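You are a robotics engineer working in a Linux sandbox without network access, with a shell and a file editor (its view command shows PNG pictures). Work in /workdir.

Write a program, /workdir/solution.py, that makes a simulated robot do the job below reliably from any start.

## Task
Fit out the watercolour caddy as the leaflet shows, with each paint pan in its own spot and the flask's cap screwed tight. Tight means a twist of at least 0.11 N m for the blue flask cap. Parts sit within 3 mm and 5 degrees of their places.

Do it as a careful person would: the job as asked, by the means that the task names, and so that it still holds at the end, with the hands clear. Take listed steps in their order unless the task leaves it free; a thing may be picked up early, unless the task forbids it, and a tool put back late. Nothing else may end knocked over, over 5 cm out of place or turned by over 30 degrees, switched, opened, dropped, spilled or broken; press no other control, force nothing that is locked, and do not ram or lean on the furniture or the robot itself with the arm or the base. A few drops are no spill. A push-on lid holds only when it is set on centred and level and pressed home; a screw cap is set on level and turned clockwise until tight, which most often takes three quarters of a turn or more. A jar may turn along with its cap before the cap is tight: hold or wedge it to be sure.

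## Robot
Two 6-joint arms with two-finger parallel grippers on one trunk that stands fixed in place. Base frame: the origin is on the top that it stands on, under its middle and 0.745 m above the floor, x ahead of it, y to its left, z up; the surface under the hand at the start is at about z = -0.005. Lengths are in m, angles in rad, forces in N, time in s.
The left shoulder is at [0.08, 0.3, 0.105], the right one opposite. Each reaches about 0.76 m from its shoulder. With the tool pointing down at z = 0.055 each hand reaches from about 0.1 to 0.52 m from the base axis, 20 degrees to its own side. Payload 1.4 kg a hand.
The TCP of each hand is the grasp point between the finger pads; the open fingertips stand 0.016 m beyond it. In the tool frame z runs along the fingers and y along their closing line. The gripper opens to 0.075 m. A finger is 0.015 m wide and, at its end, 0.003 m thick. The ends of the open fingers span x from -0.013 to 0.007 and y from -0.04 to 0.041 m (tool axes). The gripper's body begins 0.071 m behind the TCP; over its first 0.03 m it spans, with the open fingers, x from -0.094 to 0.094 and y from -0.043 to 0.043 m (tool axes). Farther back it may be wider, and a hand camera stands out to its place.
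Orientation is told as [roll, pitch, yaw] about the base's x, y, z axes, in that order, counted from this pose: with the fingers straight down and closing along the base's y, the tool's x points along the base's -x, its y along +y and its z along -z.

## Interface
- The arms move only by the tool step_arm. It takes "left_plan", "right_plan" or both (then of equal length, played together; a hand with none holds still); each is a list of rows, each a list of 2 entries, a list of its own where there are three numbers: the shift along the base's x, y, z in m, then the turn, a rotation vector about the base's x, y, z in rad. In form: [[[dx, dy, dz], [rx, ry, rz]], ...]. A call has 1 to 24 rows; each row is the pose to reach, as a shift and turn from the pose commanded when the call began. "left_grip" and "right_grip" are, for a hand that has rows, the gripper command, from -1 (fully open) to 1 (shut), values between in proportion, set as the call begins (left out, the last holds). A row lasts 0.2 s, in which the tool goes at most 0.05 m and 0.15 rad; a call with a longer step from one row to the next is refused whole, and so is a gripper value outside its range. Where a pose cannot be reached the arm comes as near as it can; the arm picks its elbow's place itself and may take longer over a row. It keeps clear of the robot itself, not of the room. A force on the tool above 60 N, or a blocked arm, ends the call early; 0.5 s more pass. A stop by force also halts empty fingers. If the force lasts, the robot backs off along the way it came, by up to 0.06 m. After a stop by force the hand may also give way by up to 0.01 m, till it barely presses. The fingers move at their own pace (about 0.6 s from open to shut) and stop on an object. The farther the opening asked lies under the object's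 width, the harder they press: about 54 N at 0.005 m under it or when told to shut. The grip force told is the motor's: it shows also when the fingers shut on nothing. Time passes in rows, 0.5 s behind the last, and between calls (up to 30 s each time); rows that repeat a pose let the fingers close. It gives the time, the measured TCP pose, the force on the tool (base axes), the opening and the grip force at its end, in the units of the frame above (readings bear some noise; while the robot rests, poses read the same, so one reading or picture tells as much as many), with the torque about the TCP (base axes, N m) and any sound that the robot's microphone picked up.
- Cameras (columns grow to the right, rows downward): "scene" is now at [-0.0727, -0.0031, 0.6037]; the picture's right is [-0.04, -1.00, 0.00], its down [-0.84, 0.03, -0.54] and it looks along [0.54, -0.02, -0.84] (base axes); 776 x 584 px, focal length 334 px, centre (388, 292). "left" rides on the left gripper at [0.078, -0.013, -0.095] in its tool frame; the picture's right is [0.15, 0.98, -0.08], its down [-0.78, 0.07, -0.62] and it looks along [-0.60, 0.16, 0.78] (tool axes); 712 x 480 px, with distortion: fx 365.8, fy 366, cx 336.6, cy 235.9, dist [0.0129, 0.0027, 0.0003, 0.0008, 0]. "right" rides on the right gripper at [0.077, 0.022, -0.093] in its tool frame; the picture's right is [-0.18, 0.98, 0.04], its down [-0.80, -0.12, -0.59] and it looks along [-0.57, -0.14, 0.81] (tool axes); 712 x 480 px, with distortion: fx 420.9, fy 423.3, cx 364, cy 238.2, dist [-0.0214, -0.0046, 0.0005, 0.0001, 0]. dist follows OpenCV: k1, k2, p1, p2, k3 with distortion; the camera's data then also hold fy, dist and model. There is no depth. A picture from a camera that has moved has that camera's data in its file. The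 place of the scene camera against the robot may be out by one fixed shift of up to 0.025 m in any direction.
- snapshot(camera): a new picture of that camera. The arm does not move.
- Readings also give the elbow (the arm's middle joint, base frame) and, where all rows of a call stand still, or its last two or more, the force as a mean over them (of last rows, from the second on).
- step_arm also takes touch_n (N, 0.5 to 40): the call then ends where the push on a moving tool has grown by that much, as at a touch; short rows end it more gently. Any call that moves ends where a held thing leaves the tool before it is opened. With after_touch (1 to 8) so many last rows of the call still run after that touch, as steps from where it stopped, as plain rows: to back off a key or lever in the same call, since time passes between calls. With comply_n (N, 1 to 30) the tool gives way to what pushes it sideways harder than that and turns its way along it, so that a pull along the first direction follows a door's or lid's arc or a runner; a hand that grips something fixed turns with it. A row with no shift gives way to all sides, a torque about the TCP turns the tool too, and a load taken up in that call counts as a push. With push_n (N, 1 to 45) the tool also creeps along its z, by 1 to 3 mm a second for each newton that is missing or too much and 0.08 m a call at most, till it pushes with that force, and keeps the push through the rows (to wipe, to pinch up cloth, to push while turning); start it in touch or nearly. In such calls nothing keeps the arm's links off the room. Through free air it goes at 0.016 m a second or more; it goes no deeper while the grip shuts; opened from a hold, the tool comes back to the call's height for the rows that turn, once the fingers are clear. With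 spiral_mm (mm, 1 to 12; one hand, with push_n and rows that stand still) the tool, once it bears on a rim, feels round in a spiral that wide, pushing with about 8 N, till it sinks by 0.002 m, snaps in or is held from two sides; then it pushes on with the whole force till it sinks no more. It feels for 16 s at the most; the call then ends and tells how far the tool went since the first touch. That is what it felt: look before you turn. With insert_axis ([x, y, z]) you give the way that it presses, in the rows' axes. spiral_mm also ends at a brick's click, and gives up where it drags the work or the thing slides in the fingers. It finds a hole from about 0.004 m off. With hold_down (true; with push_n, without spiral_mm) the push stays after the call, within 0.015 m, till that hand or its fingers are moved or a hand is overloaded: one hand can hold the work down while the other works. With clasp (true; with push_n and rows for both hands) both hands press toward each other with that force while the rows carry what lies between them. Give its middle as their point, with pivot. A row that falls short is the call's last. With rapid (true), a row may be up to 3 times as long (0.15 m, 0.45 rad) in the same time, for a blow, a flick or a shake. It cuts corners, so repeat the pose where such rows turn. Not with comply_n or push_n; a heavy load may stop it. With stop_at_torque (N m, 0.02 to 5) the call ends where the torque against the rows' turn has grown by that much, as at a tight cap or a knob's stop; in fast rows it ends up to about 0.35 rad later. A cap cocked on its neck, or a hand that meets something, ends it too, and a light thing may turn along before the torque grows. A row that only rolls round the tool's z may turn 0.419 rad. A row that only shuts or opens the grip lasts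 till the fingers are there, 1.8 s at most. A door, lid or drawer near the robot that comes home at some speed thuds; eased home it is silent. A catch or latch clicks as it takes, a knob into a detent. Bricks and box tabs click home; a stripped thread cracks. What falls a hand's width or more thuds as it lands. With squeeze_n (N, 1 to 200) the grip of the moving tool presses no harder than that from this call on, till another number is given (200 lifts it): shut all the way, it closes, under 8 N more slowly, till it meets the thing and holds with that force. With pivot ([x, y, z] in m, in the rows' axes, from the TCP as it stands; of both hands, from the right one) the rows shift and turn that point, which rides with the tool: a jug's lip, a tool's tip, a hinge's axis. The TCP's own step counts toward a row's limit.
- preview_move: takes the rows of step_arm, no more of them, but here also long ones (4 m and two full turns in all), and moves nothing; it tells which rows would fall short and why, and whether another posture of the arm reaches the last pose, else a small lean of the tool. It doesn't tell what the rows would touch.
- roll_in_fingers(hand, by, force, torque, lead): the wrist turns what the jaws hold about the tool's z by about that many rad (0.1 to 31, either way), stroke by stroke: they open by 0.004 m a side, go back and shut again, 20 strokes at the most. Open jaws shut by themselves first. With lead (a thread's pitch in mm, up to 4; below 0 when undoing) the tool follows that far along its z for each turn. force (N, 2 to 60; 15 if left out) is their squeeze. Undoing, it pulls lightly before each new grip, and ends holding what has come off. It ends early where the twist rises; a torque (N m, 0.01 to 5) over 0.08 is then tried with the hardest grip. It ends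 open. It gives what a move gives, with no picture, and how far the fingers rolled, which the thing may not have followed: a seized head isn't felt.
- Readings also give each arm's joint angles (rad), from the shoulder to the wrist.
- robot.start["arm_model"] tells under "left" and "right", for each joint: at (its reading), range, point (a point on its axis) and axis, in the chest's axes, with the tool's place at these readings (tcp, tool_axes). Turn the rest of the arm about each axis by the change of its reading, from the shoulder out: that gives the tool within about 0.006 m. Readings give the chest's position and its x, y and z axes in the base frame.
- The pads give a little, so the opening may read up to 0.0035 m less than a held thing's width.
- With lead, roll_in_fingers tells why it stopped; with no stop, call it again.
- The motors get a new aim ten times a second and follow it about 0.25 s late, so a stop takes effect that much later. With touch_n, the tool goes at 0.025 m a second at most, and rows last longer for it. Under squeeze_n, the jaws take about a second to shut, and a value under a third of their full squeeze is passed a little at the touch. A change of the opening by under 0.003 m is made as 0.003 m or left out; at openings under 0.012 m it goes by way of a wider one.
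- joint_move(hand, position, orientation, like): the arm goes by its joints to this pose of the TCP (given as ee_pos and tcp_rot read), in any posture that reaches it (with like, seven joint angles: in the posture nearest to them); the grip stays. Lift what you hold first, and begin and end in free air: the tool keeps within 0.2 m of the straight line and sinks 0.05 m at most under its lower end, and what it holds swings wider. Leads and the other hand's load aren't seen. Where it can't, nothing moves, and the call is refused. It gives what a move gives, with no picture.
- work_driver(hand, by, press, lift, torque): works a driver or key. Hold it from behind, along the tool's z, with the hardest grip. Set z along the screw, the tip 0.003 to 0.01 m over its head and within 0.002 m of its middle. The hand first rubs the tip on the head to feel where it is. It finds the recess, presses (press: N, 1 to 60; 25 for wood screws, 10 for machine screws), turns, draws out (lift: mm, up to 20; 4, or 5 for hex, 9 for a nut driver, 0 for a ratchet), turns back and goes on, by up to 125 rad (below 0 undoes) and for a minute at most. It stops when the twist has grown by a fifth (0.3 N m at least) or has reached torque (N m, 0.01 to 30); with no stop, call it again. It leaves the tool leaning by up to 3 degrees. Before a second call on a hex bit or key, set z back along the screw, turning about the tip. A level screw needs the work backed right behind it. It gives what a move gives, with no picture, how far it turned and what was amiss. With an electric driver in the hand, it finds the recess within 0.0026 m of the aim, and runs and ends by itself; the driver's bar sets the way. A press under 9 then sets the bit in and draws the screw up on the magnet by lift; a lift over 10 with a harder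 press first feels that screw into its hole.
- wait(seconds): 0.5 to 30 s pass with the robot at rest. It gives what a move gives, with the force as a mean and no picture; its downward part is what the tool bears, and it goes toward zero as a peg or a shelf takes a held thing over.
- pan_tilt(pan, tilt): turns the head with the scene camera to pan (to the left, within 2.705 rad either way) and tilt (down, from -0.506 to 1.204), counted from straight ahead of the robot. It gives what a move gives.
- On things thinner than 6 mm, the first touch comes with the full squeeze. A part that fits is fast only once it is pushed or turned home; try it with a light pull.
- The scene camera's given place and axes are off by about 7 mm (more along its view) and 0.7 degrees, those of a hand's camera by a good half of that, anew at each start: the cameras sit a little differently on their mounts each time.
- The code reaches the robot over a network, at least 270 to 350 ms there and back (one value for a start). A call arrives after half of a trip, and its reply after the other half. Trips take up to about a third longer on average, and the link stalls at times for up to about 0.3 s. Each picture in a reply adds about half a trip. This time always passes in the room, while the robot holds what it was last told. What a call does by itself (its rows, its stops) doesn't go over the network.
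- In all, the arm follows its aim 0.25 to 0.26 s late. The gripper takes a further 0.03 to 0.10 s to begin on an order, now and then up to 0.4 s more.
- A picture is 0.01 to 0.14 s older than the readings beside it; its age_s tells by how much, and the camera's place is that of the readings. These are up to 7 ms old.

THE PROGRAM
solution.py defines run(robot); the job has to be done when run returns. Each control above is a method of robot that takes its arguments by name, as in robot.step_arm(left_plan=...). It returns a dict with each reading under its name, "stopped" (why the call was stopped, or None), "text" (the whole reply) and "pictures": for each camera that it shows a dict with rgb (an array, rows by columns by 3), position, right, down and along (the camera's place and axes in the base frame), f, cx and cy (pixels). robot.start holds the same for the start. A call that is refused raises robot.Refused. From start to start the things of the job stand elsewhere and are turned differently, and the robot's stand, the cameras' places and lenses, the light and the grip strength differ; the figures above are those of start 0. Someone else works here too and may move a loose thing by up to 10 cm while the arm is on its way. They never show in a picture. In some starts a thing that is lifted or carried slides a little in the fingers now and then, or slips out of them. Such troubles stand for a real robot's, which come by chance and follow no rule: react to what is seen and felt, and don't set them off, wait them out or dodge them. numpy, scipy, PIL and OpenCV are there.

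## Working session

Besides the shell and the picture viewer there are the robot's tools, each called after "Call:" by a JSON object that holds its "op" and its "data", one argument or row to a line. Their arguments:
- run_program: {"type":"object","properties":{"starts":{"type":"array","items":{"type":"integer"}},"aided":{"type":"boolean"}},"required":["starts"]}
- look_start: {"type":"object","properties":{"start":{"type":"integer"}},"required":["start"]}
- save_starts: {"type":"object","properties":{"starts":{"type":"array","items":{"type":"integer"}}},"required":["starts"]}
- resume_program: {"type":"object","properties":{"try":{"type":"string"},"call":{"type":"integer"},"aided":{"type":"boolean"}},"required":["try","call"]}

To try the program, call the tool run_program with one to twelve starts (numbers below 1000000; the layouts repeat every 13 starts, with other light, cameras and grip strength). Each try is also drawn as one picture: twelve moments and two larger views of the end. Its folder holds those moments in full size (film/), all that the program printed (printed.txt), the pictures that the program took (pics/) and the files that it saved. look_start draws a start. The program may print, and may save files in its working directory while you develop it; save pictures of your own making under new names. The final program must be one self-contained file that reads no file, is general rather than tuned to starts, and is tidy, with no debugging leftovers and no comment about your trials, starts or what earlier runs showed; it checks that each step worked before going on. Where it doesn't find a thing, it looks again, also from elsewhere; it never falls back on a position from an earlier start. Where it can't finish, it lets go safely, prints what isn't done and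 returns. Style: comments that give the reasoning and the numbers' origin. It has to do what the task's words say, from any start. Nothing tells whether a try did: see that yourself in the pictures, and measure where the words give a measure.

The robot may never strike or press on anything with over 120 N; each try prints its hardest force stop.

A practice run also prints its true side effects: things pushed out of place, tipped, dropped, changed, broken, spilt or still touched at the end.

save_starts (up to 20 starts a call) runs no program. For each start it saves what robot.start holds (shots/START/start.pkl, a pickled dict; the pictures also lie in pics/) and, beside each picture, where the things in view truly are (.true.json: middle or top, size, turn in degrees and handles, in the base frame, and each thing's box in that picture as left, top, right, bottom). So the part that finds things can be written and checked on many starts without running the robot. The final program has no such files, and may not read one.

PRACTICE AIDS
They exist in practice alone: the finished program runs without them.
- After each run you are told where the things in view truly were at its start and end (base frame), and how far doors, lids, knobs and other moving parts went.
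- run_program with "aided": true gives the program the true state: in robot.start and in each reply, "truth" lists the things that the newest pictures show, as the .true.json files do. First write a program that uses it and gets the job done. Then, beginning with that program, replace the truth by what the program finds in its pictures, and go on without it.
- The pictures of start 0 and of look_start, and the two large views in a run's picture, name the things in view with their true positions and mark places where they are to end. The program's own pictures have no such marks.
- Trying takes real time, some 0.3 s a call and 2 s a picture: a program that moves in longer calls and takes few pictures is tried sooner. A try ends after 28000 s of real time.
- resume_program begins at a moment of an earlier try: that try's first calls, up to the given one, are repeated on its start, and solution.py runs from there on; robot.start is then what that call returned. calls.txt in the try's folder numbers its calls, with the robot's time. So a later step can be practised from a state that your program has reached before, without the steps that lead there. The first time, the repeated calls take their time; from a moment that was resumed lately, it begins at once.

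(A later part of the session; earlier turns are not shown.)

```bash
cd /workdir && ls && wc -l src/* && cat src/i_job.py | head -520
```

```text
dev
final_v1.py
pics
runs
shots
solution.py
src
src_ctx4
src_ctx5
src_ctx6
src_ctx7
src_ctx8
start0
v
  125 src/a_geom.py
   73 src/b_edges.py
  205 src/c_view.py
  149 src/d_parts.py
  221 src/e_arm.py
  125 src/f_calib.py
  261 src/g_find.py
  128 src/h_plan.py
  501 src/i_job.py
 1788 total
# ---------------------------------------------------------------- the job

SQUEEZE = 25
TILT = 3  # mm by which a part goes into its pocket lower at one end than at the other
# How well a part's pose in the fingers is known, and where it is searched: as a rule, and after a long slide.
IN_HAND = trust((2, 0.7, 0.8), (0.7, 2, 0.7))
SLIPS = offsets((range(-6, 7), 0, range(-6, 7)), (0, range(-12, 13, 3), 0))
SLID = trust((9, 0.7, 9), (0.7, 9, 0.7))
SLIDES = offsets((range(-16, 17, 2), 0, range(-4, 25, 2)), (0, range(-24, 25, 6), 0))


class Job:
    def __init__(self, robot):
        self.robot, self.arms = robot, [Arm(robot, side) for side in ('left', 'right')]
        self.map, self.busy, self.target, self.undone = None, None, None, list(STEPS)
        self.sizes = np.arange(0.9, 1.13, 0.05)
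        JOB[0] = self  #dbg
        # The part in hand, its grip, its pose in the tool and the stance in which it was taken.
        self.load, self.grip, self.held, self.origin = None, None, None, None

    # -------------------------------------------------- getting about

    def park(self, arm):
        self.travel(arm, arm.tucked(-60 * DEG, 0.13))
        self.busy = arm if self.load else None

    def travel(self, arm, goal, **options):
        """Go up, across above everything on the board, and down. The other arm makes way first."""
        if self.busy not in (None, arm):
            self.park(self.busy)
        self.busy = arm
        # Until all is found, reckon with the flask on top of the caddy.
        tallest = (max(solid.top() for solid in self.map.caddy_solids() + self.map.part_solids(self.load))
                   if self.map and not self.map.missing() else 0.085)
        height = tallest + 18 * MM + TIP + (self.load.kind.tips if self.load else 0)
        corners = [arm.raised(q, height - arm.tool(q)[2, 3]) for q in (arm.q, goal)]
        if min(arm.leeway(q) for q in np.linspace(*corners, 12)[1:-1]) < -0.01:
            # The camera would swing through the arm's foot, so the hand turns farther out.
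            corners.insert(1, arm.tucked(np.mean(corners, 0)[0], height))
        arm.move(corners + [goal], **options)

    # -------------------------------------------------- looking

    def spot(self):
        """Pose and size of the caddy by the scene camera. The arms have to be parked."""
        for pan, tilt in ((0, 1.0), (0.3, 0.9), (-0.3, 0.9), (0, 1.2)):
            self.robot.pan_tilt(pan=pan, tilt=tilt)
            found = spot_caddy(View(self.robot.snapshot(camera='scene')['pictures']['scene']), self.sizes)
            if found:
                # One size larger would look the same 18 mm farther off, so later pictures keep to this one.
                self.sizes = found[1:]
                return found
        raise Trouble('the caddy is not to be seen')

    def calibrate(self):
        for arm in self.arms:
            self.park(arm)
        (caddy, size), sightings = self.spot(), []
        self.truth0 = self.robot.truth  #dbg
        for arm in self.arms:
            self.busy = arm
            sightings += sight_caddy(arm, caddy, size)
            self.park(arm)
        if np.abs(difference(caddy, self.spot()[0]) / np.repeat((8 * MM, 2 * DEG), 3)).max() > 1:
            raise Trouble('the caddy was moved meanwhile')
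        self.map = Workplace(caddy, size * fit_errors(sightings, caddy)[0])

    def lookouts(self):
        """Postures all over the board, with the fingers above the tallest part and clear of the leaflet."""
        for arm in self.arms:
            for radius, roll, lean in grid(np.arange(0.16, 0.5, 0.05), np.arange(-1.5, 1.6, 0.75), (-0.2, 0.05, 0.3)):
                ahead = arm.solve(pointing(arm.base() + (radius, 0, 0.122), roll, lean))
                for swing in np.arange(-1.5, 1.5, 0.05 / radius) if ahead is not None else ():
                    q = ahead + swing * np.eye(6)[0]
                    tool = arm.tool(q)
                    if (tool[0, 3] > 0.16 and tool[1, 3] * np.sign(arm.base()[1]) > -0.05
                            and carry(inverse(self.map.board), tool[:3, 3])[0] < LEAFLET - 0.04):
                        yield arm, q

    def look_at(self, spots, times):
        """Take as few pictures as show each spot that many times, from new places each time."""
        postures = list(self.lookouts())
        cameras = np.array([arm.tool(q) @ arm.mount for arm, q in postures])
        marks = spots[:, None] + np.vstack([grid((-15, 15), (-15, 15), [10]), 50 * Z]) * MM
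        shown = np.array([arm.would_see(q, marks.reshape(-1, 3)).reshape(len(spots), -1).all(1)
                          & (np.linalg.norm(spots - gaze(camera), axis=1) < GAZE_RADIUS - 0.015)
                          for (arm, q), camera in zip(postures, cameras)])
        # Of two views that show the same, the nearer is better.
        worth = shown / np.linalg.norm(spots - cameras[:, None, :3, 3], axis=2)
        for eye in self.map.eyes:
            worth[np.linalg.norm(cameras[:, :3, 3] - eye, axis=1) < 0.04] *= 0.8
        wanted, chosen = np.full(len(spots), times), []
        while (worth @ wanted).max() > 0:
            chosen.append((worth @ wanted).argmax())
            wanted = (wanted - shown[chosen[-1]]).clip(0)
            self.map.eyes.append(cameras[chosen[-1], :3, 3])
            worth[np.linalg.norm(cameras[:, :3, 3] - self.map.eyes[-1], axis=1) < 0.05] = 0
        views = []
        while chosen:
            chosen.sort(key=lambda i: (postures[i][0] is self.busy, -np.abs(postures[i][1] - postures[i][0].q).sum()))
            arm, q = postures[chosen.pop()]
            self.travel(arm, q, opening=FULL_OPENING)
            views.append(arm.look())
        return views

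    def survey(self, spots, least=0.62):
        """Look for the missing parts at these spots. A second round passes over what the first has found."""
        TAG[0] = 'survey'  #dbg
        views = self.look_at(spots, 3)
        for _ in range(2):
            self.map.identify(views, least)

    def find_all(self):
        """Search the whole board for the loose parts; while any is missing, again from other places.

        True parts have a merit of 0.65 or more and phantoms mostly of under 0.55; the bar sinks between these.
        """
        self.map.things = [thing for thing in self.map.things if thing.seated or thing.caught]
        for least in (0.62, 0.59, 0.56):
            if self.map.missing():
                self.survey(self.map.spots(), least)

    # -------------------------------------------------- taking and setting

    def hover(self, stance, thing):
        """Go above a stance, high enough to clear all around by 12 mm, and take a picture."""
        arm, tool = stance.arm, stance.pose @ stance.grip.tool
        points = carry(tool, hand_points(stance.grip.width if self.load else FULL_OPENING))
        if self.load:
            points = np.vstack([points, carry(stance.pose, thing.kind.sole())])
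        solids = self.map.solids_near(stance.pose, 0.15, self.load)
        rise = HOVER
        while clearance(points + rise * Z, solids) < 12 * MM:
            rise += 2 * MM
        self.travel(arm, arm.raised(arm.solve(tool), rise), opening=None if self.load else FULL_OPENING)
        return arm.look()

    def shut(self, thing, squeeze):
        self.busy.relax(0, squeeze_n=squeeze)
        if not -4.5 * MM < self.busy.opening - self.grip.width < 2 * MM:
            thing.seated = False
            raise Trouble(f'the fingers did not close on the {thing.name}')

    def take(self, thing, stance):
        arm, grip, kind, name = stance.arm, stance.grip, thing.kind, thing.name
        self.grip = grip
        TAG[0] = 'take ' + thing.name  #dbg
        view = self.hover(stance, thing)
        found = self.map.track(view, thing) and np.linalg.norm((thing.pose - stance.pose)[:3, 3]) < 15 * MM
        # A part that is caught in its seat may stand too askew to be fitted, but the fingers will find it.
        if not (found or thing.caught):
            raise Trouble(f'the {name} is not where it was')
        thing.caught = False
        self.map.name_pans()
        note('COLOUR', name, getattr(thing, 'cost', None))  #dbg
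        if thing.name != name or thing.doubtful:
            raise Trouble(f'from close by, that is not the {name}')
        hand = carry(stance.pose @ grip.tool, hand_points(grip.width + 2 * stance.gap))
        for other in self.map.things:
            if other is not thing and not other.seated and clearance(hand, other.solids()) < 15 * MM:
                self.map.track(view, other)
        stance = Planner(self.map, self.arms, thing).stance(arm, thing.pose, grip, TAKING_GAPS, stance.pose)
        if not stance:
            raise Trouble(f'there is no room for the fingers at the {thing.name}')
        tool = stance.pose @ grip.tool
        arm.settle(nudged(tool, Z * (kind.box[2] - kind.tips + 6 * MM)), opening=grip.width + 2 * stance.gap)
        aim = tool
        # Small corrections can jerk by several mm as a joint breaks free, so each try asks for less.
        for limit in np.linspace(1.3, 2.8, 6) * MM:
            arm.move(arm.through([aim]), 0.008, free=False)
            excess = arm.tool()[2, 3] - tool[2, 3]
            if abs(excess) < limit:
                break
            aim = nudged(aim, -0.6 * Z * np.clip(excess, -3 * MM, 3 * MM))
        # Where the brush lies on the board, that stops the fingertips early.
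        if not -limit < excess < (5 * MM if name == 'brush' else limit):
            raise Trouble(f'the fingers did not get to their place beside the {thing.name}')
        self.shut(thing, SQUEEZE)
        # The fingers centre and square the part; along them it stays where it stood.
        stray = untwist(inverse(arm.tool()) @ tool) * (1, 0, 1, 0, 1, 0)
        note('stray', thing.name, (stray * 1e3).round(1), 'gap', stance.gap, 'cost', stance.cost, 'dw %.1f' % ((arm.opening - grip.width) * 1e3))  #dbg
        self.load, self.held, self.origin = thing, twist(stray) @ inverse(grip.tool), stance

    def release(self, gap):
        arm = self.busy
        arm.relax(self.grip.width + 2 * gap)
        self.load = None
        arm.move([arm.raised(arm.q, rise * HOVER) for rise in (0.5, 1.3)], 0.015)

    def sight_load(self, view):
        """Measure how the part lies in the fingers now. Returns whether that succeeded."""
        tool, kind = self.busy.tool(), self.load.kind
        edges = moved(kind.edges, self.held)
        fit = search(view, edges, tool, IN_HAND + kind.steady, (), SLIPS)
        if fit.quality < 0.55:
            slid = search(view, edges, tool, SLID, (), SLIDES)
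            note('SLID', fit.quality, slid.quality, (untwist(inverse(tool) @ slid.pose) * 1e3).round(1))  #dbg
            fit = slid if slid.quality > fit.quality + 0.15 else fit
        note('held', self.load.name, fit.quality, fit.seen, (untwist(inverse(tool) @ fit.pose) * 1e3).round(1))  #dbg
        found = fit.quality * kind.allowance > 0.45
        if found:
            self.held = inverse(tool) @ fit.pose @ self.held
        self.load.pose = tool @ self.held
        return found

    def sight_seat(self, view, stance, name):
        """Measure the part and its seat in one picture, so that the camera's errors cancel."""
        self.sight_load(view)
        seat, period = self.map.track_caddy(view) @ frame(SEATS[name] * self.map.unit), self.load.kind.period
        # The turn about the vertical that was planned among the part's twins.
        turned = yaw_of(inverse(seat) @ stance.pose)
        return seat @ upright(NOWHERE, turned - (wrapped(turned, period) if period else 0))

    def set_down(self, stance):
        arm, thing = stance.arm, self.load
        TAG[0] = 'down ' + thing.name  #dbg
        measured = self.sight_load(self.hover(stance, thing))
        tool = stance.pose @ inverse(self.held)
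        for _ in range(4):
            arm.move(arm.through([nudged(tool, height * MM * Z) for height in (10, -3)]), 0.008, free=False)
            if measured and arm.tool()[2, 3] - tool[2, 3] > 7 * MM:
                self.map.bumps += thing.kind.solids(stance.pose)
                raise Trouble(f'something lies where the {thing.name} was to be put down')
            self.release(stance.gap)
            # A low, light part can cling to an open finger. A gentle new grip above its place both tells and cures that.
            if thing.kind.box[2] < HOVER:
                arm.relax(0, squeeze_n=8)
            if thing.kind.box[2] > HOVER or arm.opening < self.grip.width / 2:
                thing.pose = stance.pose
                return
            self.load = thing
        raise Trouble(f'the {thing.name} clings to a finger')

    def way_in(self, seat, corner, *keys):
        """Tool poses for the part tilted toward a corner of its seat, given by its signs in the caddy.

        A key holds: mm toward that corner, mm of the part's lowest point over the seat's rim, the
        share of the full tilt, and a turn that swings its ends by so many mm. Two rows lie between keys.
        """
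        kind = self.load.kind
        toward = seat[:3, :3].T @ self.map.caddy[:3, :3] @ (*corner, 0) * (1, 1, 0)
        low_point = toward * kind.box / 2 * (1 if kind.period else np.sqrt(0.5))
        tilt = np.cross(Z, toward * TILT * (1 + kind.play) * MM / kind.box)
        rows = [keys[0]] + [row for a, b in zip(keys, keys[1:]) for row in np.linspace(a, b, 4)[1:]]
        return [seat @ frame(low_point + Z * kind.depth + (toward * (ahead + np.sign(ahead) * kind.play) + Z * height) * MM,
                             turn(tilt * share))
                @ upright(-low_point, 2 * swing * MM / kind.box[:2].max()) @ inverse(self.held)
                for ahead, height, share, swing in rows]

    def lead(self, seat, corner, *keys):
        """Lead the part through these keys, in touch. Returns how many mm it is then above its seat."""
        arm = self.busy
        # The farther the arm reaches the softer it is (1.5 N/mm at 0.12 m, 0.8 at 0.25 m) and the deeper it aims.
        deeper = 0.01 * (np.linalg.norm(seat[:3, 3] - arm.base()) - 0.25)
        arm.play(arm.through(self.way_in(nudged(seat, -deeper * Z), corner, *keys)), free=False)
        return (inverse(seat) @ arm.tool() @ self.held)[2, 3] / MM

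    def entries(self, seat, name):
        """The corners that the arm can lead the part in by, each with the mm by which to come down short."""
        arm, options, fence = self.busy, [], self.load.kind.fence
        for corner in {'cap': [(0, 0)], 'brush': [(0, 1), (0, -1)]}.get(name, [(1, 1), (-1, -1), (-1, 1), (1, -1)]):
            way = self.way_in(seat, corner, (-6, fence + 3, 1, 0), (-6, fence + 10, 1, 0), (7, 0, 1, 0))[::3]
            path = [arm.solve(tool, arm.q) for tool in way]
            if all(q is not None for q in path):
                points = carry(way[0], np.vstack([hand_points(self.grip.width), carry(self.held, self.load.kind.sole())]))
                # Two seated pans are only 5 mm apart.
                short = 6 if clearance(points, self.map.solids_near(seat, 0.1, self.load)) > 0 else 3
                # What matters most is an elbow bent by 0.7 rad or more, and 0.05 rad of leeway.
                ease = min(min(1, q[2] / 0.7, arm.leeway(q) / 0.05) for q in path)
                options.append(((-ease, -short), corner, short))
        return [option[1:] for option in by_cost(options)]

    def feel_rim(self, seat, corner, short):
        """Lower the tilted part till its underside rests on the rim; return the seat corrected by that.

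        A picture leaves 3 mm of doubt along the line of sight. The height of the touch removes it.
        """
        arm = self.busy
        for depth in (6, 9):
            tool, = self.way_in(seat, corner, (-short, -depth, 1, 0))
            arm.move(arm.through([tool]), 0.004, free=False)
            height = (arm.tool()[2, 3] - tool[2, 3]) / MM - depth
            stage(self, seat, corner, 'touch')  #dbg
            # In free air the arm comes to rest within 2 mm of its command.
            if height + depth > 3:
                break
        error = height + 0.8 * TILT  # the rim meets the underside about that far above its lowest point
        sight = (arm.tool() @ arm.mount - seat)[:3, 3]
        note('FELT', error)  #dbg
        return nudged(seat, sight / sight[2] * error * MM * (0.7, 0.7, 1)) if error < 5 else None

    def looks_sunk(self, stance, name):
        """Whether a picture, too, shows the held part below its seat's rim. A pressing arm bends by up to 5 mm."""
        self.busy.relax(0)
        seat = self.sight_seat(self.busy.look(), stance, name)
        note('SUNK', name, (untwist(inverse(seat) @ self.load.pose) * 1e3).round(1), true_offset(self, name))  #dbg
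        return (inverse(seat) @ self.load.pose)[2, 3] < max(0.65 * self.load.kind.depth, 4.5 * MM)

    def insert(self, stance, name):
        """Lead the part into its seat by one corner.

        A pocket leaves 0.6 mm a side, and the arm is good to about 2 mm. So the part comes down tilted
        and short of its place. Then the soft arm draws the low corner against the pocket's walls with
        about 2 N, half of what would shift the caddy, and levels the part with a wiggle till it sinks.
        """
        arm, kind = stance.arm, self.load.kind
        TAG[0] = 'insert ' + name  #dbg
        seen, floor = self.sight_seat(self.hover(stance, self.load), stance, name), -kind.depth / MM
        for attempt, (corner, short) in zip(range(9 if name == 'cap' else 4), cycle(self.entries(seen, name))):
            start = (-short, kind.fence + 6, 1, 0)
            arm.settle(*self.way_in(seen, corner, start))
            seen = self.sight_seat(arm.look(), stance, name)
            stage(self, seen, corner, 'look', False)  #dbg
            above, = self.way_in(seen, corner, start)
            if np.linalg.norm(difference(arm.tool(), above)[:2]) > 1.5 * MM:
                arm.settle(above)
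            # The cap has to come down level. It has 1.3 mm of play, so later tries go round at that distance.
            beside = turn(Z * 2.4 * attempt) @ X * 1.3 * MM * (attempt > 1)
            seat = nudged(seen, beside) if name == 'cap' else self.feel_rim(seen, corner, short)
            if seat is not None:
                self.lead(seat, corner, (-short, -4, 1, 0), (0, -5, 1, 0), (6, -5.5, 1, 0))
                stage(self, seat, corner, 'drag')  #dbg
                left = self.lead(seat, corner, (6, -5.5, 1, 0), (6, -6.5, 0.5, 0.5), (6, -7.5, 0.25, -0.5),
                                 (5, -8.5, 0, 0.3), (0, floor - 4, 0, 0))
                stage(self, seat, corner, 'press')  #dbg
                note('PRESSED', name, corner, (untwist(inverse(seat) @ arm.tool() @ self.held) * 1e3).round(1), arm.force)  #dbg
                # The height is good to about 2 mm, and the cap stays 3.5 mm up on its thread.
                if left < max(-0.6 * floor, 3.5) and self.looks_sunk(stance, name):
                    return
            arm.move([arm.raised(arm.q, max(above[2, 3] - arm.tool()[2, 3], 6 * MM))], 0.008)
        raise Trouble(f'the {name} did not go in')

    def screw(self, cap):
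        """Turn the cap clockwise, stroke by stroke, until the wrist feels it tight.

        The twist reads right to 0.03 N m, so 0.2 is safely more than the 0.11 asked for. The grip
        begins light, so that the fingers slip on the cap before the caddy turns or the thread strips.
        """
        stroke = Planner(self.map, self.arms, cap).stroke()
        arm, self.grip = stroke[0].arm, stroke[0].grip
        TAG[0] = 'screw'  #dbg
        note('STROKE', arm.side, self.grip.label, len(stroke))  #dbg
        centre = carry(self.map.track_caddy(self.hover(stroke[0], cap)), SEATS['cap'] * self.map.unit)
        # The cap sinks by 3.5 mm on its thread; the soft arm follows it from a command below that.
        back, forth = ([frame(centre + Z * height * MM, each.pose[:3, :3]) @ self.grip.tool for each in stroke]
                       for height in (2, -2))
        squeeze, wide = 14, self.grip.width + 2 * stroke[0].gap
        for _ in range(300 // len(stroke)):  # 30 rad, more than twice the thread
            arm.settle(back[0], opening=wide)
            self.shut(cap, squeeze)
            for part in np.array_split(forth[1:], len(forth) // 4):
                arm.move(arm.through(part), free=False, squeeze_n=squeeze)
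                note('TURN', squeeze, arm.moment)  #dbg
                if arm.moment[2] > 0.2:
                    print(f'The cap is tight at {arm.moment[2]:.2f} N m.')
                    return self.release(stroke[0].gap)
                squeeze += 5 * (arm.moment[2] > 0.09)
            arm.relax(wide)
            arm.move(arm.through(back[::-1]))
        raise Trouble('the cap does not get tight')

    def check(self, thing):
        """Make sure by eye that the part just left is in its seat; if in doubt, from more places."""
        TAG[0] = 'check ' + thing.name  #dbg
        # From where the hand left it, the brush shows with one end only.
        if self.busy and thing.name != 'brush':
            self.busy.relax(FULL_OPENING)
            if self.map.judge(self.busy.look(), [thing])[0] > 0:
                return
        if self.inspect([thing]):
            thing.unseat()
            raise Trouble(f'the {thing.name} does not sit in its place')

    def inspect(self, things):
        """Those of the seated parts that most of several new views show out of place."""
        ends = np.vstack([carry(thing.pose, np.outer((-0.4, 0.4), Y * thing.kind.box)) for thing in things])
        votes = sum((self.map.judge(view, things) for view in self.look_at(ends, 3)), np.zeros(len(things)))
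        note('VOTES', votes)  #dbg
        if self.map.caddy_lost and not votes.any():
            raise Trouble('the caddy is not where it was')
        return [thing for thing, vote in zip(things, votes) if vote < 0]

    # -------------------------------------------------- the steps

    def part_for(self, name):
        """The part for a seat, or None. Of two loose racks, the nearer."""
        return min((thing for thing in self.map.things if thing.name in (name, name.split()[-1])
                    and thing.name != 'pan' and not thing.doubtful),
                   key=lambda thing: np.linalg.norm(thing.pose[:3, 3] - self.map.seat(name)[:3, 3]), default=None)

    def fit_in(self, name):
        self.target = thing = self.part_for(name)
        if thing is None:
            raise Trouble(f'the {name} is not to be seen')
        for stopovers in count():
            if thing.seated:
                break
            take, put, final = Planner(self.map, self.arms, thing).route(self.map.seat(name), stopovers < 2)
            note('ROUTE', name, take.arm.side, final, take.cost, put.cost, take.grip.label)  #dbg
            self.take(thing, take)
            if final:
                self.insert(put, name)
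                thing.pose, thing.name, thing.seated = self.map.seat(name), name, True
                self.release(put.gap)
            else:
                self.set_down(put)
        if name == 'cap':
            self.screw(thing)
        self.check(thing)

    def let_go(self):
        """Put what is in the hand on free board, or else back where it was, and lift the hand clear."""
        arm = self.busy
        if self.load:
            arm.relax(0)
            if arm.opening > self.grip.width - 4.5 * MM:
                return self.set_down(Planner(self.map, self.arms, self.load).stopover(arm, self.grip) or self.origin)
            self.load.pose, self.load = upright(arm.tool()[:3, 3] * (1, 1, 0)), None
        if arm:
            arm.relax(arm.opening + 5 * MM)
            arm.move([arm.raised(arm.q, rise * (0.1 - arm.tool()[2, 3])) for rise in (0.3, 1)], 0.015)

    def recover(self, thorough):
        """Empty the hand and find the part again: nearby, or with all other loose parts anew."""
        thing = self.target
        if thing and self.busy and self.grip:
            self.map.failures.append((self.busy.side, self.grip.label))
        if self.map.caddy_lost:
            self.park(self.busy or self.arms[0])
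            self.map.move_caddy(self.spot()[0])
        self.let_go()
        if thing in self.map.things and not (thing.seated or thing.caught):
            self.map.things.remove(thing)
            self.map.lost_kind, where, spots = thing.kind, thing.pose[:3, 3] * (1, 1, 0), self.map.spots()
            # It can have been moved by 0.1 m.
            self.survey(np.vstack([where, spots[np.linalg.norm(spots - where, axis=1) < 0.12]]))
        if thorough or thing is None or self.map.missing():
            self.find_all()

    def persist(self, what, action):
        """Try an action up to five times, tidying up in between."""
        for attempt in range(5):
            try:
                if attempt and self.map:
                    self.recover(attempt > 1)
                return action()
            except Trouble as trouble:
                print(f'While {what}: {trouble}.')
                note('TROUBLE', trouble); self.map and checkpoint(self, 'trouble')  #dbg
        raise Trouble(f'{what} did not succeed')

    def review(self):
        """Look over the finished caddy, and put back on the list what two inspections find out of place.

        The racks and the flask hardly show by now, but what they carry tells where they are.
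        """
        suspects = [thing for thing in self.map.things if thing.kind.name not in ('rack', 'flask')]
        for _ in range(2):
            suspects = suspects and self.inspect(suspects)
        for thing in suspects:
            thing.unseat()
        self.undone = sorted((thing.name for thing in suspects), key=STEPS.index)

    def prepare(self):
        self.persist('measuring the caddy', self.calibrate)
        checkpoint(self, 'calib'); self.robot.pan_tilt(pan=2.0, tilt=0.0); self.robot.snapshot(camera='scene')  #dbg
        self.persist('searching the board', self.find_all)
        self.map.outline_area()
        checkpoint(self, 'survey')  #dbg

    def assemble(self):
        for _ in range(2):
            for name in list(self.undone):
                self.map.failures = []
                self.persist(f'fitting the {name}', lambda: self.fit_in(name))
                self.undone.remove(name)
                checkpoint(self, name)  #dbg
            TAG[0] = 'final'  #dbg
            self.persist('looking the caddy over', self.review)
            if not self.undone:
                return

    def withdraw(self):
        self.let_go()
        if self.busy:
            self.park(self.busy)


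def run(robot):
    job = Job(robot)
    try:
        job.prepare()
        job.assemble()
    except Exception as reason:  # whatever went wrong, the hand must still let go
        print(f'Giving up: {reason}.')
        import traceback; traceback.print_exc()  #dbg
    try:
        job.withdraw()
    except Trouble as reason:
        print(f'The hands may not be clear: {reason}.')
    print('Not done: ' + ', '.join(job.undone) if job.undone else 'The caddy is fitted out.')
```

```bash
cd /workdir && cat src/d_parts.py src/c_view.py
```

```text
# ---------------------------------------------------------------- the hand (mm, tool axes)
# Measured on the fingers' outlines in the hand cameras' pictures; `out` is the distance outward
# from a finger's inner face.

def finger_edges(opening):
    edges = []
    for side in (1, -1):
        at = lambda x, out, z: np.array([x, side * (opening / MM / 2 + out), z])
        inward = -side * Y
        edges += [edge(at(6.8, 3.2, 14), at(7.0, 7.1, -8.4), X, X, inward),
                  edge(at(7.0, 8.5, -13.4), at(7.1, 18.3, -37.1), X, X, inward),
                  edge(at(6.8, 1.0, 16), at(6.8, 1.9, 16), X, X, -Z, step=0.45),
                  edge(at(4.2, 0, 16), at(-3.8, 0, 16), inward, inward, -Z, step=2),
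                  edge(at(-8.6, 0.1, 13.4), at(-49.7, 2.1, -35), inward, inward, -inward, step=5)]
    return scaled(np.vstack(edges), MM)


def finger_section(side, opening, z, count=2):
    """Points round a finger at height z of the tool."""
    heights = (-55, -40, -11, 16)
    xs = np.linspace(np.interp(z, heights, (-66, -54, -29.4, -6.4)), 7, count)
    outs = np.interp(z, heights, (2, 2, 1, 0)), np.interp(z, heights, (24, 19.5, 7.6, 2.9))
    return np.array([(x, side * (opening / MM / 2 + out), z) for x in xs for out in outs]) * MM


def hide_hand(view, tool, opening):
    for side in (1, -1):
        for heights in ((16, -11), (-11, -40, -55)):
            view.hide(view.project(carry(tool, np.vstack([finger_section(side, opening, z) for z in heights]))), 4)
    rail = np.array([(x, y, z) for x in (-90, 22) for y in (-65, 65) for z in (-55, -80)]) * MM
    view.hide(view.project(carry(tool, rail)), 4)


@lru_cache(64)
def hand_points(opening):
    """Points on the fingers, on their rail and rear carriage, and under the gripper's body and camera."""
    fingers = [finger_section(side, opening, z, 4 + (16 - z) // 7)
               for side in (1, -1) for z in range(16, -50, -5)]
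    rail = grid(np.linspace(-66, 22, 7), np.linspace(-60, 60, 9), [-55])
    carriage = grid((-96, -86, -76), np.linspace(-60, 60, 13), [-49])
    body = grid(np.linspace(-94, 100, 12), np.linspace(-43, 43, 6), [-71])
    return np.vstack(fingers + [rail * MM, carriage * MM, body * MM])


# ---------------------------------------------------------------- the things (mm at size 1)
# Measured by fitting edges in pictures from many sides. At one start all things are larger or
# smaller by the same factor. A thing's origin is the middle of its foot. The caddy's x points away
# from the robot, its y to the left.

DECK = 20  # height of the caddy's top face
# Middle, size and depth of the caddy's pockets.
POCKETS = {'far rack': ((72.1, 44.9), (41.2, 161.3), 6), 'near rack': ((15.05, 44.9), (41.2, 161.3), 6),
           'dish': ((-45.95, 84.9), (41.3, 77.4), 6), 'eraser': ((-45.9, -5.2), (27.2, 41.0), 6),
           'flask': ((66.0, -95.3), (35.0, 35.0), 12), 'cup': ((-18.0, -95.25), None, 10)}
POCKET_EDGES = {name: rim((*centre, DECK), size, 5) if size else ring((*centre, DECK), 22.57, 'hollow')
                for name, (centre, size, _) in POCKETS.items()}
DECK_EDGES = np.vstack([edge(a, b, Z, Z, step=6) for a, b, _ in sides((0, 0, DECK), (210, 280), 2)])
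CADDY_EDGES = np.vstack([DECK_EDGES, *POCKET_EDGES.values()])
# Middle and box of the caddy's body, its two brass cradles and the brush's two end stops.
CADDY_SOLIDS = [((0, 0), (210, 280, DECK)), ((-91, 50), (20, 8, DECK + 13)), ((-91, -30), (20, 8, DECK + 13)),
                ((-91, 94), (20, 3, DECK + 14)), ((-91, -94), (20, 3, DECK + 14))]
CELL_PITCH, CELL_DEPTH = 26.04, 6.0
BRUSH_PROFILE = [(-90, 0.6), (-80, 4.2), (-70, 5.8), (-63, 5.2), (-40, 5.7), (66, 5.5), (90, 2.7)]

# What the leaflet shows: the pans of each rack from left to right, and the order of the steps.
PANS = {'far rack': ('yellow', 'orange', 'red', 'pink', 'purple', 'blue'),
        'near rack': ('teal', 'green', 'beige', 'brown', 'grey', 'black')}
STEPS = [*PANS, *(f'{colour} pan' for row in PANS.values() for colour in row),
         'flask', 'cap', 'eraser', 'dish', 'cup', 'brush']
# Where each part's foot belongs in the caddy. All lie along its axes, the brush's hairs to the right.
SEATS = {name: np.array([*centre, DECK - depth]) for name, (centre, _, depth) in POCKETS.items()}
SEATS.update({f'{colour} pan': SEATS[rack] + (0, (2.5 - cell) * CELL_PITCH, 16 - CELL_DEPTH)
              for rack, row in PANS.items() for cell, colour in enumerate(row)})
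SEATS.update(cap=SEATS['flask'] + 51.3 * Z, brush=np.array([-91, 0, DECK + 4.0]))


def part_edges(name):
    """A part's edge model, and the height of those of its edges that it is searched by."""
    if name == 'rack':
        cells = [rim((0, (cell - 2.5) * CELL_PITCH, 15.5), (33, 21.8), 4) for cell in range(6)]
        return np.vstack([block((39.6, 160), 15.5, 4)] + cells), 15.5
    if name == 'pan':
        # The paint stands 1 mm proud. Beside it, the shell's upper edge shows only on the outline.
        near = [edge(a, b, out, out, -out, step=2.7) for a, b, out in sides(14.5 * Z, (29.4, 18.4), 1)]
        far = [edge(a, b, Z, out, rounded=True, step=2.7) for a, b, out in sides(15.6 * Z, (29.1, 18.1), 1)]
        return np.vstack([block((31.8, 20.85), 14.5, 2.7, True)] + near + far), 15
    if name == 'eraser':
        return block((24.3, 39), 17.4, 2.7), 17.4
    if name == 'dish':
        return np.vstack([block((40, 76), 17.4, 2.7)] + [ring((0, y, 17.3), 15.5, 'hollow') for y in (-18, 18)]), 17.4
    if name == 'cap':
        return np.vstack([ring(16.4 * Z, 12.6, 'top'), ring(NOWHERE, 12.9, 'foot'),
                          mantle([(2, 12.75), (14, 12.75)])]), 16.4
    if name == 'cup':
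        # Its shiny wall mirrors the board and hardly shows against it, so it has few samples.
        return np.vstack([ring(37.7 * Z, 21.9, 'top', 40), ring(37.7 * Z, 18.8, 'hollow', 48),
                          ring(NOWHERE, 21, 'foot', 16), mantle([(8, 21.9), (35, 21.9)], step=4.5)]), 37.7
    if name == 'flask':
        # Its shoulder is rounded, so the near edges show farther inward than the far ones.
        corners = [mantle([(14, 2.5), (48, 2.5)], turn(Z * first) @ (14.1, 14.1, 0), first, np.pi / 2, 4)
                   for first in np.arange(4) * np.pi / 2]
        far = [edge(a, b, Z, out, rounded=True, step=2.2) for a, b, out in sides(50.1 * Z, (32.5, 32.5), 2.5)]
        near = [edge(a, b, out, out, -Z, step=2.2) for a, b, out in sides(50.1 * Z, (31, 31), 2.5)]
        foot = [edge(a, b, out, out, step=5) for a, b, out in sides(NOWHERE, (32, 32), 2.5)]
        neck = [ring(63.9 * Z, 4.9, 'top', 20), mantle([(57, 5.95), (62, 5.95)], step=2)]
        return np.vstack(corners + far + near + foot + neck), 50.1
    bands = [ring(height * Z, radius, 'foot', 20) for height, radius in ((-63, 5.2), (-40, 5.7), (90, 2.7))]
    return moved(np.vstack([mantle(BRUSH_PROFILE)] + bands), frame(6 * Z, turn(-X * np.pi / 2))), 6


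class Kind:
    """A sort of part, in metres at this start's size."""

    # Box, degrees after which it looks the same (0 if round), depth of its seat, and height of
    # the fingertips over its foot: they must stay above the seat's rim.
    TABLE = {'rack': ((40, 160, 16), 180, 6, 10), 'pan': ((32, 21, 15.5), 180, CELL_DEPTH, 10),
             'flask': ((34, 34, 51), 90, 12, 20), 'cap': ((26, 26, 17), 0, 12.6, 5.0),
             'eraser': ((26, 40, 18), 180, 6, 11), 'dish': ((40, 76, 18), 180, 6, 11),
             'cup': ((44, 44, 38), 0, 10, 16), 'brush': ((12, 180, 12), 360, 0, 0.5)}

    def __init__(self, name, unit):
        box, period, depth, tips = self.TABLE[name]
        self.name, self.unit, self.count = name, unit, sum(step.split()[-1] == name for step in STEPS)
        self.box, self.period, self.depth, self.tips = np.array(box) * unit, period * DEG, depth * unit, tips * unit
        edges, level = part_edges(name)
        flat = (np.abs(edges[:, 2] - level) < 0.9) & (np.abs(edges[:, 5]) < 0.1)
        self.edges, self.outline, self.level = scaled(edges, unit), scaled(edges[flat], unit), level * unit
        self.seated_edges = self.edges if name in ('cap', 'brush') else self.edges[edges[:, 2] > depth + 1]
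        # The brush has 2.5 mm of play to either end stop, and these stand 10 mm over its seat.
        self.play, self.fence = (2.5, 10) if name == 'brush' else (0, 0)
        # It is too thin for a picture to tell its height and slope, so these stay as expected.
        self.steady = trust((99, 99, 0.3), (0.3, 0.3, 99)) * (name == 'brush')
        # The flask's rounded, glinting edges match a seventh less well than other parts' and wander more.
        self.allowance, self.wander = (1.15, 1.5) if name == 'flask' else (1, 0.4 * self.play)
        # Shifts along its length after which it looks much the same.
        self.repeats = np.arange(-2, 3) * unit * {'rack': CELL_PITCH, 'brush': 12}[name] if box[1] > 100 else ()

    def solids(self, pose):
        neck = [Solid(pose, np.array([13, 13, 64]) * self.unit, True)] if self.name == 'flask' else []
        return [Solid(pose, self.box, not self.period)] + neck

    def twins(self, pose):
        """All poses in which the part looks as it does in this one."""
        return [pose @ upright(NOWHERE, yaw) for yaw in np.arange(0, 6.28, self.period or 15 * DEG)]

    def sole(self):
        """Points spread over its foot."""
        points = grid(*(np.linspace(-side / 2, side / 2, int(side / 0.008) + 2) for side in self.box[:2]), [0])
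        return points if self.period else points[np.linalg.norm(points, axis=1) < 0.55 * self.box[0]]
# ---------------------------------------------------------------- pictures

def orientation_field(image, valid, blur):
    """Edge direction as a doubled angle, of length near 1 on any clear edge, whatever its contrast.

    Clutter of mixed directions averages out in it. 0.03 per pixel in log colour is about three
    times the cameras' grain.
    """
    log = np.log(cv2.GaussianBlur(image, (0, 0), 0.7) + 25)
    gx, gy = cv2.Sobel(log, -1, 1, 0, scale=0.125), cv2.Sobel(log, -1, 0, 1, scale=0.125)
    xx, yy, xy = (cv2.transform(product, np.ones((1, 3))) for product in (gx * gx, gy * gy, gx * gy))
    weight = valid / (xx + yy + np.float32(0.03 ** 2))
    return cv2.GaussianBlur(cv2.merge([(xx - yy) * weight, 2 * xy * weight]), (0, 0), blur)


def doubled(normals):
    return np.stack([normals[..., 0] ** 2 - normals[..., 1] ** 2, 2 * normals[..., 0] * normals[..., 1]], -1)


class View:
    """One picture. `pose` is the camera's place in the world, as well as it is known."""

    def __init__(self, picture):
        self.image = cv2.GaussianBlur(np.asarray(picture['rgb'], np.float32), (0, 0), 0.6)
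        self.focal = np.array([picture['f'], picture.get('fy', picture['f'])], float)
        self.centre = np.array([picture['cx'], picture['cy']], float)
        self.dist = np.array(picture.get('dist', np.zeros(5)), float)
        self.pose = from_axes(picture['position'], [picture['right'], picture['down'], picture['along']])
        self.valid = np.zeros(self.image.shape[:2], np.uint8)
        self.valid[4:-4, 4:-4] = 1

    def pixels(self, points):
        """Pixels of points given in the camera's frame."""
        depth = np.maximum(points[..., 2], 1e-3)
        x, y = np.clip(points[..., 0] / depth, -3, 3), np.clip(points[..., 1] / depth, -3, 3)
        k1, k2, p1, p2, k3 = self.dist
        r2 = np.minimum(x * x + y * y, 2.0)
        gain = 1 + r2 * (k1 + r2 * (k2 + r2 * k3))
        return np.stack([x * gain + 2 * p1 * x * y + p2 * (r2 + 2 * x * x),
                         y * gain + p1 * (r2 + 2 * y * y) + 2 * p2 * x * y], -1) * self.focal + self.centre

    def project(self, points):
        return self.pixels(carry(inverse(self.pose), points))

    def shows(self, pixels):
        height, width = self.valid.shape
        index = np.rint(pixels).astype(int)
        return self.valid[index[..., 1].clip(0, height - 1), index[..., 0].clip(0, width - 1)] > 0

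    def colours(self, pixels):
        grid = np.asarray(pixels, np.float32)
        found = cv2.remap(self.image, grid.reshape(-1, grid.shape[-2], 2), None, cv2.INTER_LINEAR,
                          borderMode=cv2.BORDER_REPLICATE)
        return found.reshape(grid.shape[:-1] + (3,))

    def hide(self, pixels, margin):
        """Leave the convex hull of these pixels out of all measuring."""
        hull = cv2.convexHull(np.rint(pixels).astype(np.int32))
        cv2.fillConvexPoly(self.valid, hull, 0)
        if margin:
            cv2.polylines(self.valid, [hull], True, 0, 2 * margin)


class Trace:
    """The samples of an edge model that show in a view, with their pixels and normals."""

    def __init__(self, view, edges, pose, blockers=()):
        seen = moved(edges, inverse(view.pose) @ pose)
        points = seen[:, :3]
        front1, front2 = (seen[:, 6:9] * points).sum(1) < 0, (seen[:, 9:12] * points).sum(1) < 0
        facing = np.where(seen[:, 15] > 0, front1 != front2, front1 | front2)
        self.possible = max(1, facing.sum())
        keep = np.flatnonzero(facing & (points[:, 2] > 0.02) & view.shows(view.pixels(points)))
        for solid in blockers:
            keep = keep[~solid.hides(view.pose[:3, 3], carry(pose, edges[keep, :3]))]
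        seen, points = seen[keep], points[keep]
        self.index, self.points, self.pixels = keep, edges[keep, :3], view.pixels(points)
        tangent = view.pixels(points + 1e-4 * seen[:, 3:6]) - self.pixels
        self.tangent = tangent / (np.linalg.norm(tangent, axis=1, keepdims=True) + 1e-12)
        self.normal = self.tangent[:, ::-1] * [-1, 1]
        self.signed = np.abs(seen[:, 12:15]).sum(1) > 0
        darkward = view.pixels(points + 1e-4 * seen[:, 12:15]) - self.pixels
        self.normal[(darkward * self.normal).sum(1) < 0] *= -1

    def snap(self, view, reach):
        """Offset (pixels) and contrast of the likeliest picture edge within reach of each sample."""
        across = np.arange(-int(np.ceil(reach)) - 2, int(np.ceil(reach)) + 3)
        along = np.array([-2.25, -0.75, 0.75, 2.25])
        grid = (self.pixels[:, None, None] + along[:, None, None] * self.tangent[:, None, None]
                + across[:, None] * self.normal[:, None, None])
        profile = view.colours(grid).mean(1)
        slope = (profile[:, 2:] - profile[:, :-2]) / (profile.mean((1, 2), keepdims=True) + 25)
        response = np.where(self.signed[:, None], -slope.mean(2), np.sqrt((slope ** 2).mean(2)))
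        before, here, after = response[:, :-2], response[:, 1:-1], response[:, 2:]
        merit = (((here >= before) & (here > after)) * np.sqrt(np.maximum(here, 0))
                 * np.exp(-(across[2:-2] / reach) ** 2))
        best = np.arange(len(merit)), merit.argmax(1)
        fine = 0.5 * (before - after)[best] / np.minimum((before - 2 * here + after)[best], -1e-9)
        found = merit[best] > 0
        return np.where(found, across[2:-2][best[1]] + fine, 0), np.where(found, here[best], 0)


class Fit:
    """The pose at which an edge model lies best on a view, starting from an expected pose.

    `prior` is the expected pose's information matrix, in the model's axes. The result holds the
    pose, the share of the visible samples that met an edge (`quality`), the share of the model
    that is visible (`seen`), and what the picture alone tells about the pose (`information`).
    """

    def __init__(self, view, edges, expected, prior, blockers=(), start=None, reaches=(6, 4, 2.5, 2)):
        self.pose = expected if start is None else start
        self.quality, self.seen, self.count, self.information = 0.0, 0.0, 0, np.zeros((6, 6))
        to_camera = inverse(view.pose)
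        for reach in reaches:
            self.trace = trace = Trace(view, edges, self.pose, blockers)
            self.count, self.seen = len(trace.index), len(trace.index) / trace.possible
            if self.count < 6:
                self.quality = 0.0
                return
            offset, contrast = trace.snap(view, reach)
            targets = trace.pixels + offset[:, None] * trace.normal
            # An edge of 4 % contrast, just above the grain, counts half.
            clear = contrast ** 2 / (contrast ** 2 + 0.04 ** 2)
            for _ in range(2):
                in_camera = to_camera @ self.pose
                points = carry(in_camera, trace.points)
                miss = ((targets - view.pixels(points)) * trace.normal).sum(1)
                gain = trace.normal * view.focal / points[:, 2:]
                push = np.c_[gain, -(gain * points[:, :2]).sum(1) / points[:, 2]] @ in_camera[:3, :3]
                jacobian = np.c_[push, np.cross(trace.points, push)]
                weighted = jacobian.T * (clear / (1 + (miss / (0.3 * reach)) ** 2))
                self.information = weighted @ jacobian
                drift = untwist(inverse(expected) @ self.pose)
                step = np.linalg.solve(self.information + prior, weighted @ miss - prior @ drift)
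                self.pose = self.pose @ twist(step)
            self.miss, self.clear = miss - jacobian @ step, clear
            self.quality = float((clear * (np.abs(self.miss) < 1.0)).mean())


def likeliest(view, edges, poses, blur, count=1):
    """Those of the given poses at which most of a model's edges lie along the picture's edges."""
    field = orientation_field(view.image, view.valid, blur)
    edges = edges[::len(edges) // 150 + 1]
    scores = []
    for batch in np.array_split(inverse(view.pose) @ poses, len(poses) // 500 + 1):
        rotations = batch[:, :3, :3].transpose(0, 2, 1)
        points = edges[:, :3] @ rotations + batch[:, None, :3, 3]
        pixels = view.pixels(points)
        tangent = view.pixels(points + 1e-3 * edges[:, 3:6] @ rotations) - pixels
        wanted = -doubled(tangent / (np.linalg.norm(tangent, axis=2, keepdims=True) + 1e-12))
        scores.append((cv2.remap(field, pixels.astype(np.float32), None, cv2.INTER_NEAREST) * wanted).sum((1, 2)))
    return [poses[i] for i in np.argsort(-np.concatenate(scores))[:count]]


def offsets(shifts, turns):
    """All combinations of these shifts (mm) along and turns (degrees) about x, y and z, as poses."""
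    return np.array([twist(step) for step in grid(*shifts, *turns) * np.repeat((MM, DEG), 3)])


def search(view, edges, expected, prior, blockers, around):
    """The best fit from the expected pose and from the likeliest of the offsets around it."""
    starts, visible = [expected], edges[Trace(view, edges, expected, blockers).index]
    if len(visible) > 5:
        starts += likeliest(view, visible, expected @ around, 1.5, 3)
    fits = [Fit(view, edges, expected, prior, blockers, start) for start in starts]
    # Another start has to do clearly better than the expected one.
    return max(fits, key=lambda fit: fit.quality + 0.04 * (fit is fits[0]))


class Plan:
    """A view resampled as a map of the level plane at a given height."""

    def __init__(self, view, centre, half, height, cell):
        self.cell, self.height = cell, height
        self.corner = np.asarray(centre)[:2] - half
        xs, ys = (np.arange(0, 2 * h, cell) for h in np.ones(2) * half)
        grid = np.stack(np.broadcast_arrays(self.corner[0] + xs, self.corner[1] + ys[:, None], height), -1)
        pixels = view.project(grid)
        self.image, self.valid = view.colours(pixels), view.shows(pixels).astype(np.float32)
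        self.field = cv2.split(orientation_field(self.image, self.valid, 1.0))

    def match(self, edges, yaws, count, apart, within=1.0):
        """The best places (score, x, y, yaw) for a model's level edges, `within` of the map's middle."""
        radius = int(np.abs(edges[:, :2]).max() * 1.42 / self.cell) + 2
        best, best_yaw = np.full(self.valid.shape, -1.0), np.zeros(self.valid.shape)
        for yaw in yaws:
            turned = moved(edges, upright(NOWHERE, yaw))
            column, row = np.rint(turned[:, :2] / self.cell).astype(int).T + radius
            score = 0
            for channel, wanted in zip(self.field, doubled(np.c_[-turned[:, 4], turned[:, 3]]).T):
                kernel = np.zeros((2 * radius + 1,) * 2, np.float32)
                np.add.at(kernel, (row, column), wanted / len(edges))
                score = score + cv2.filter2D(channel, -1, kernel, borderType=cv2.BORDER_CONSTANT)
            best_yaw[score > best] = yaw
            best = np.maximum(best, score)
        rows, columns = np.indices(best.shape)
        best[np.hypot(rows - best.shape[0] / 2, columns - best.shape[1] / 2) * self.cell > within] = -1
        places = []
        for _ in range(count):
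            row, column = np.unravel_index(best.argmax(), best.shape)
            places.append((best[row, column], *(self.corner + self.cell * np.array([column, row])),
                           best_yaw[row, column]))
            cv2.circle(best, (int(column), int(row)), int(apart / self.cell), -1.0, -1)
        return places
```

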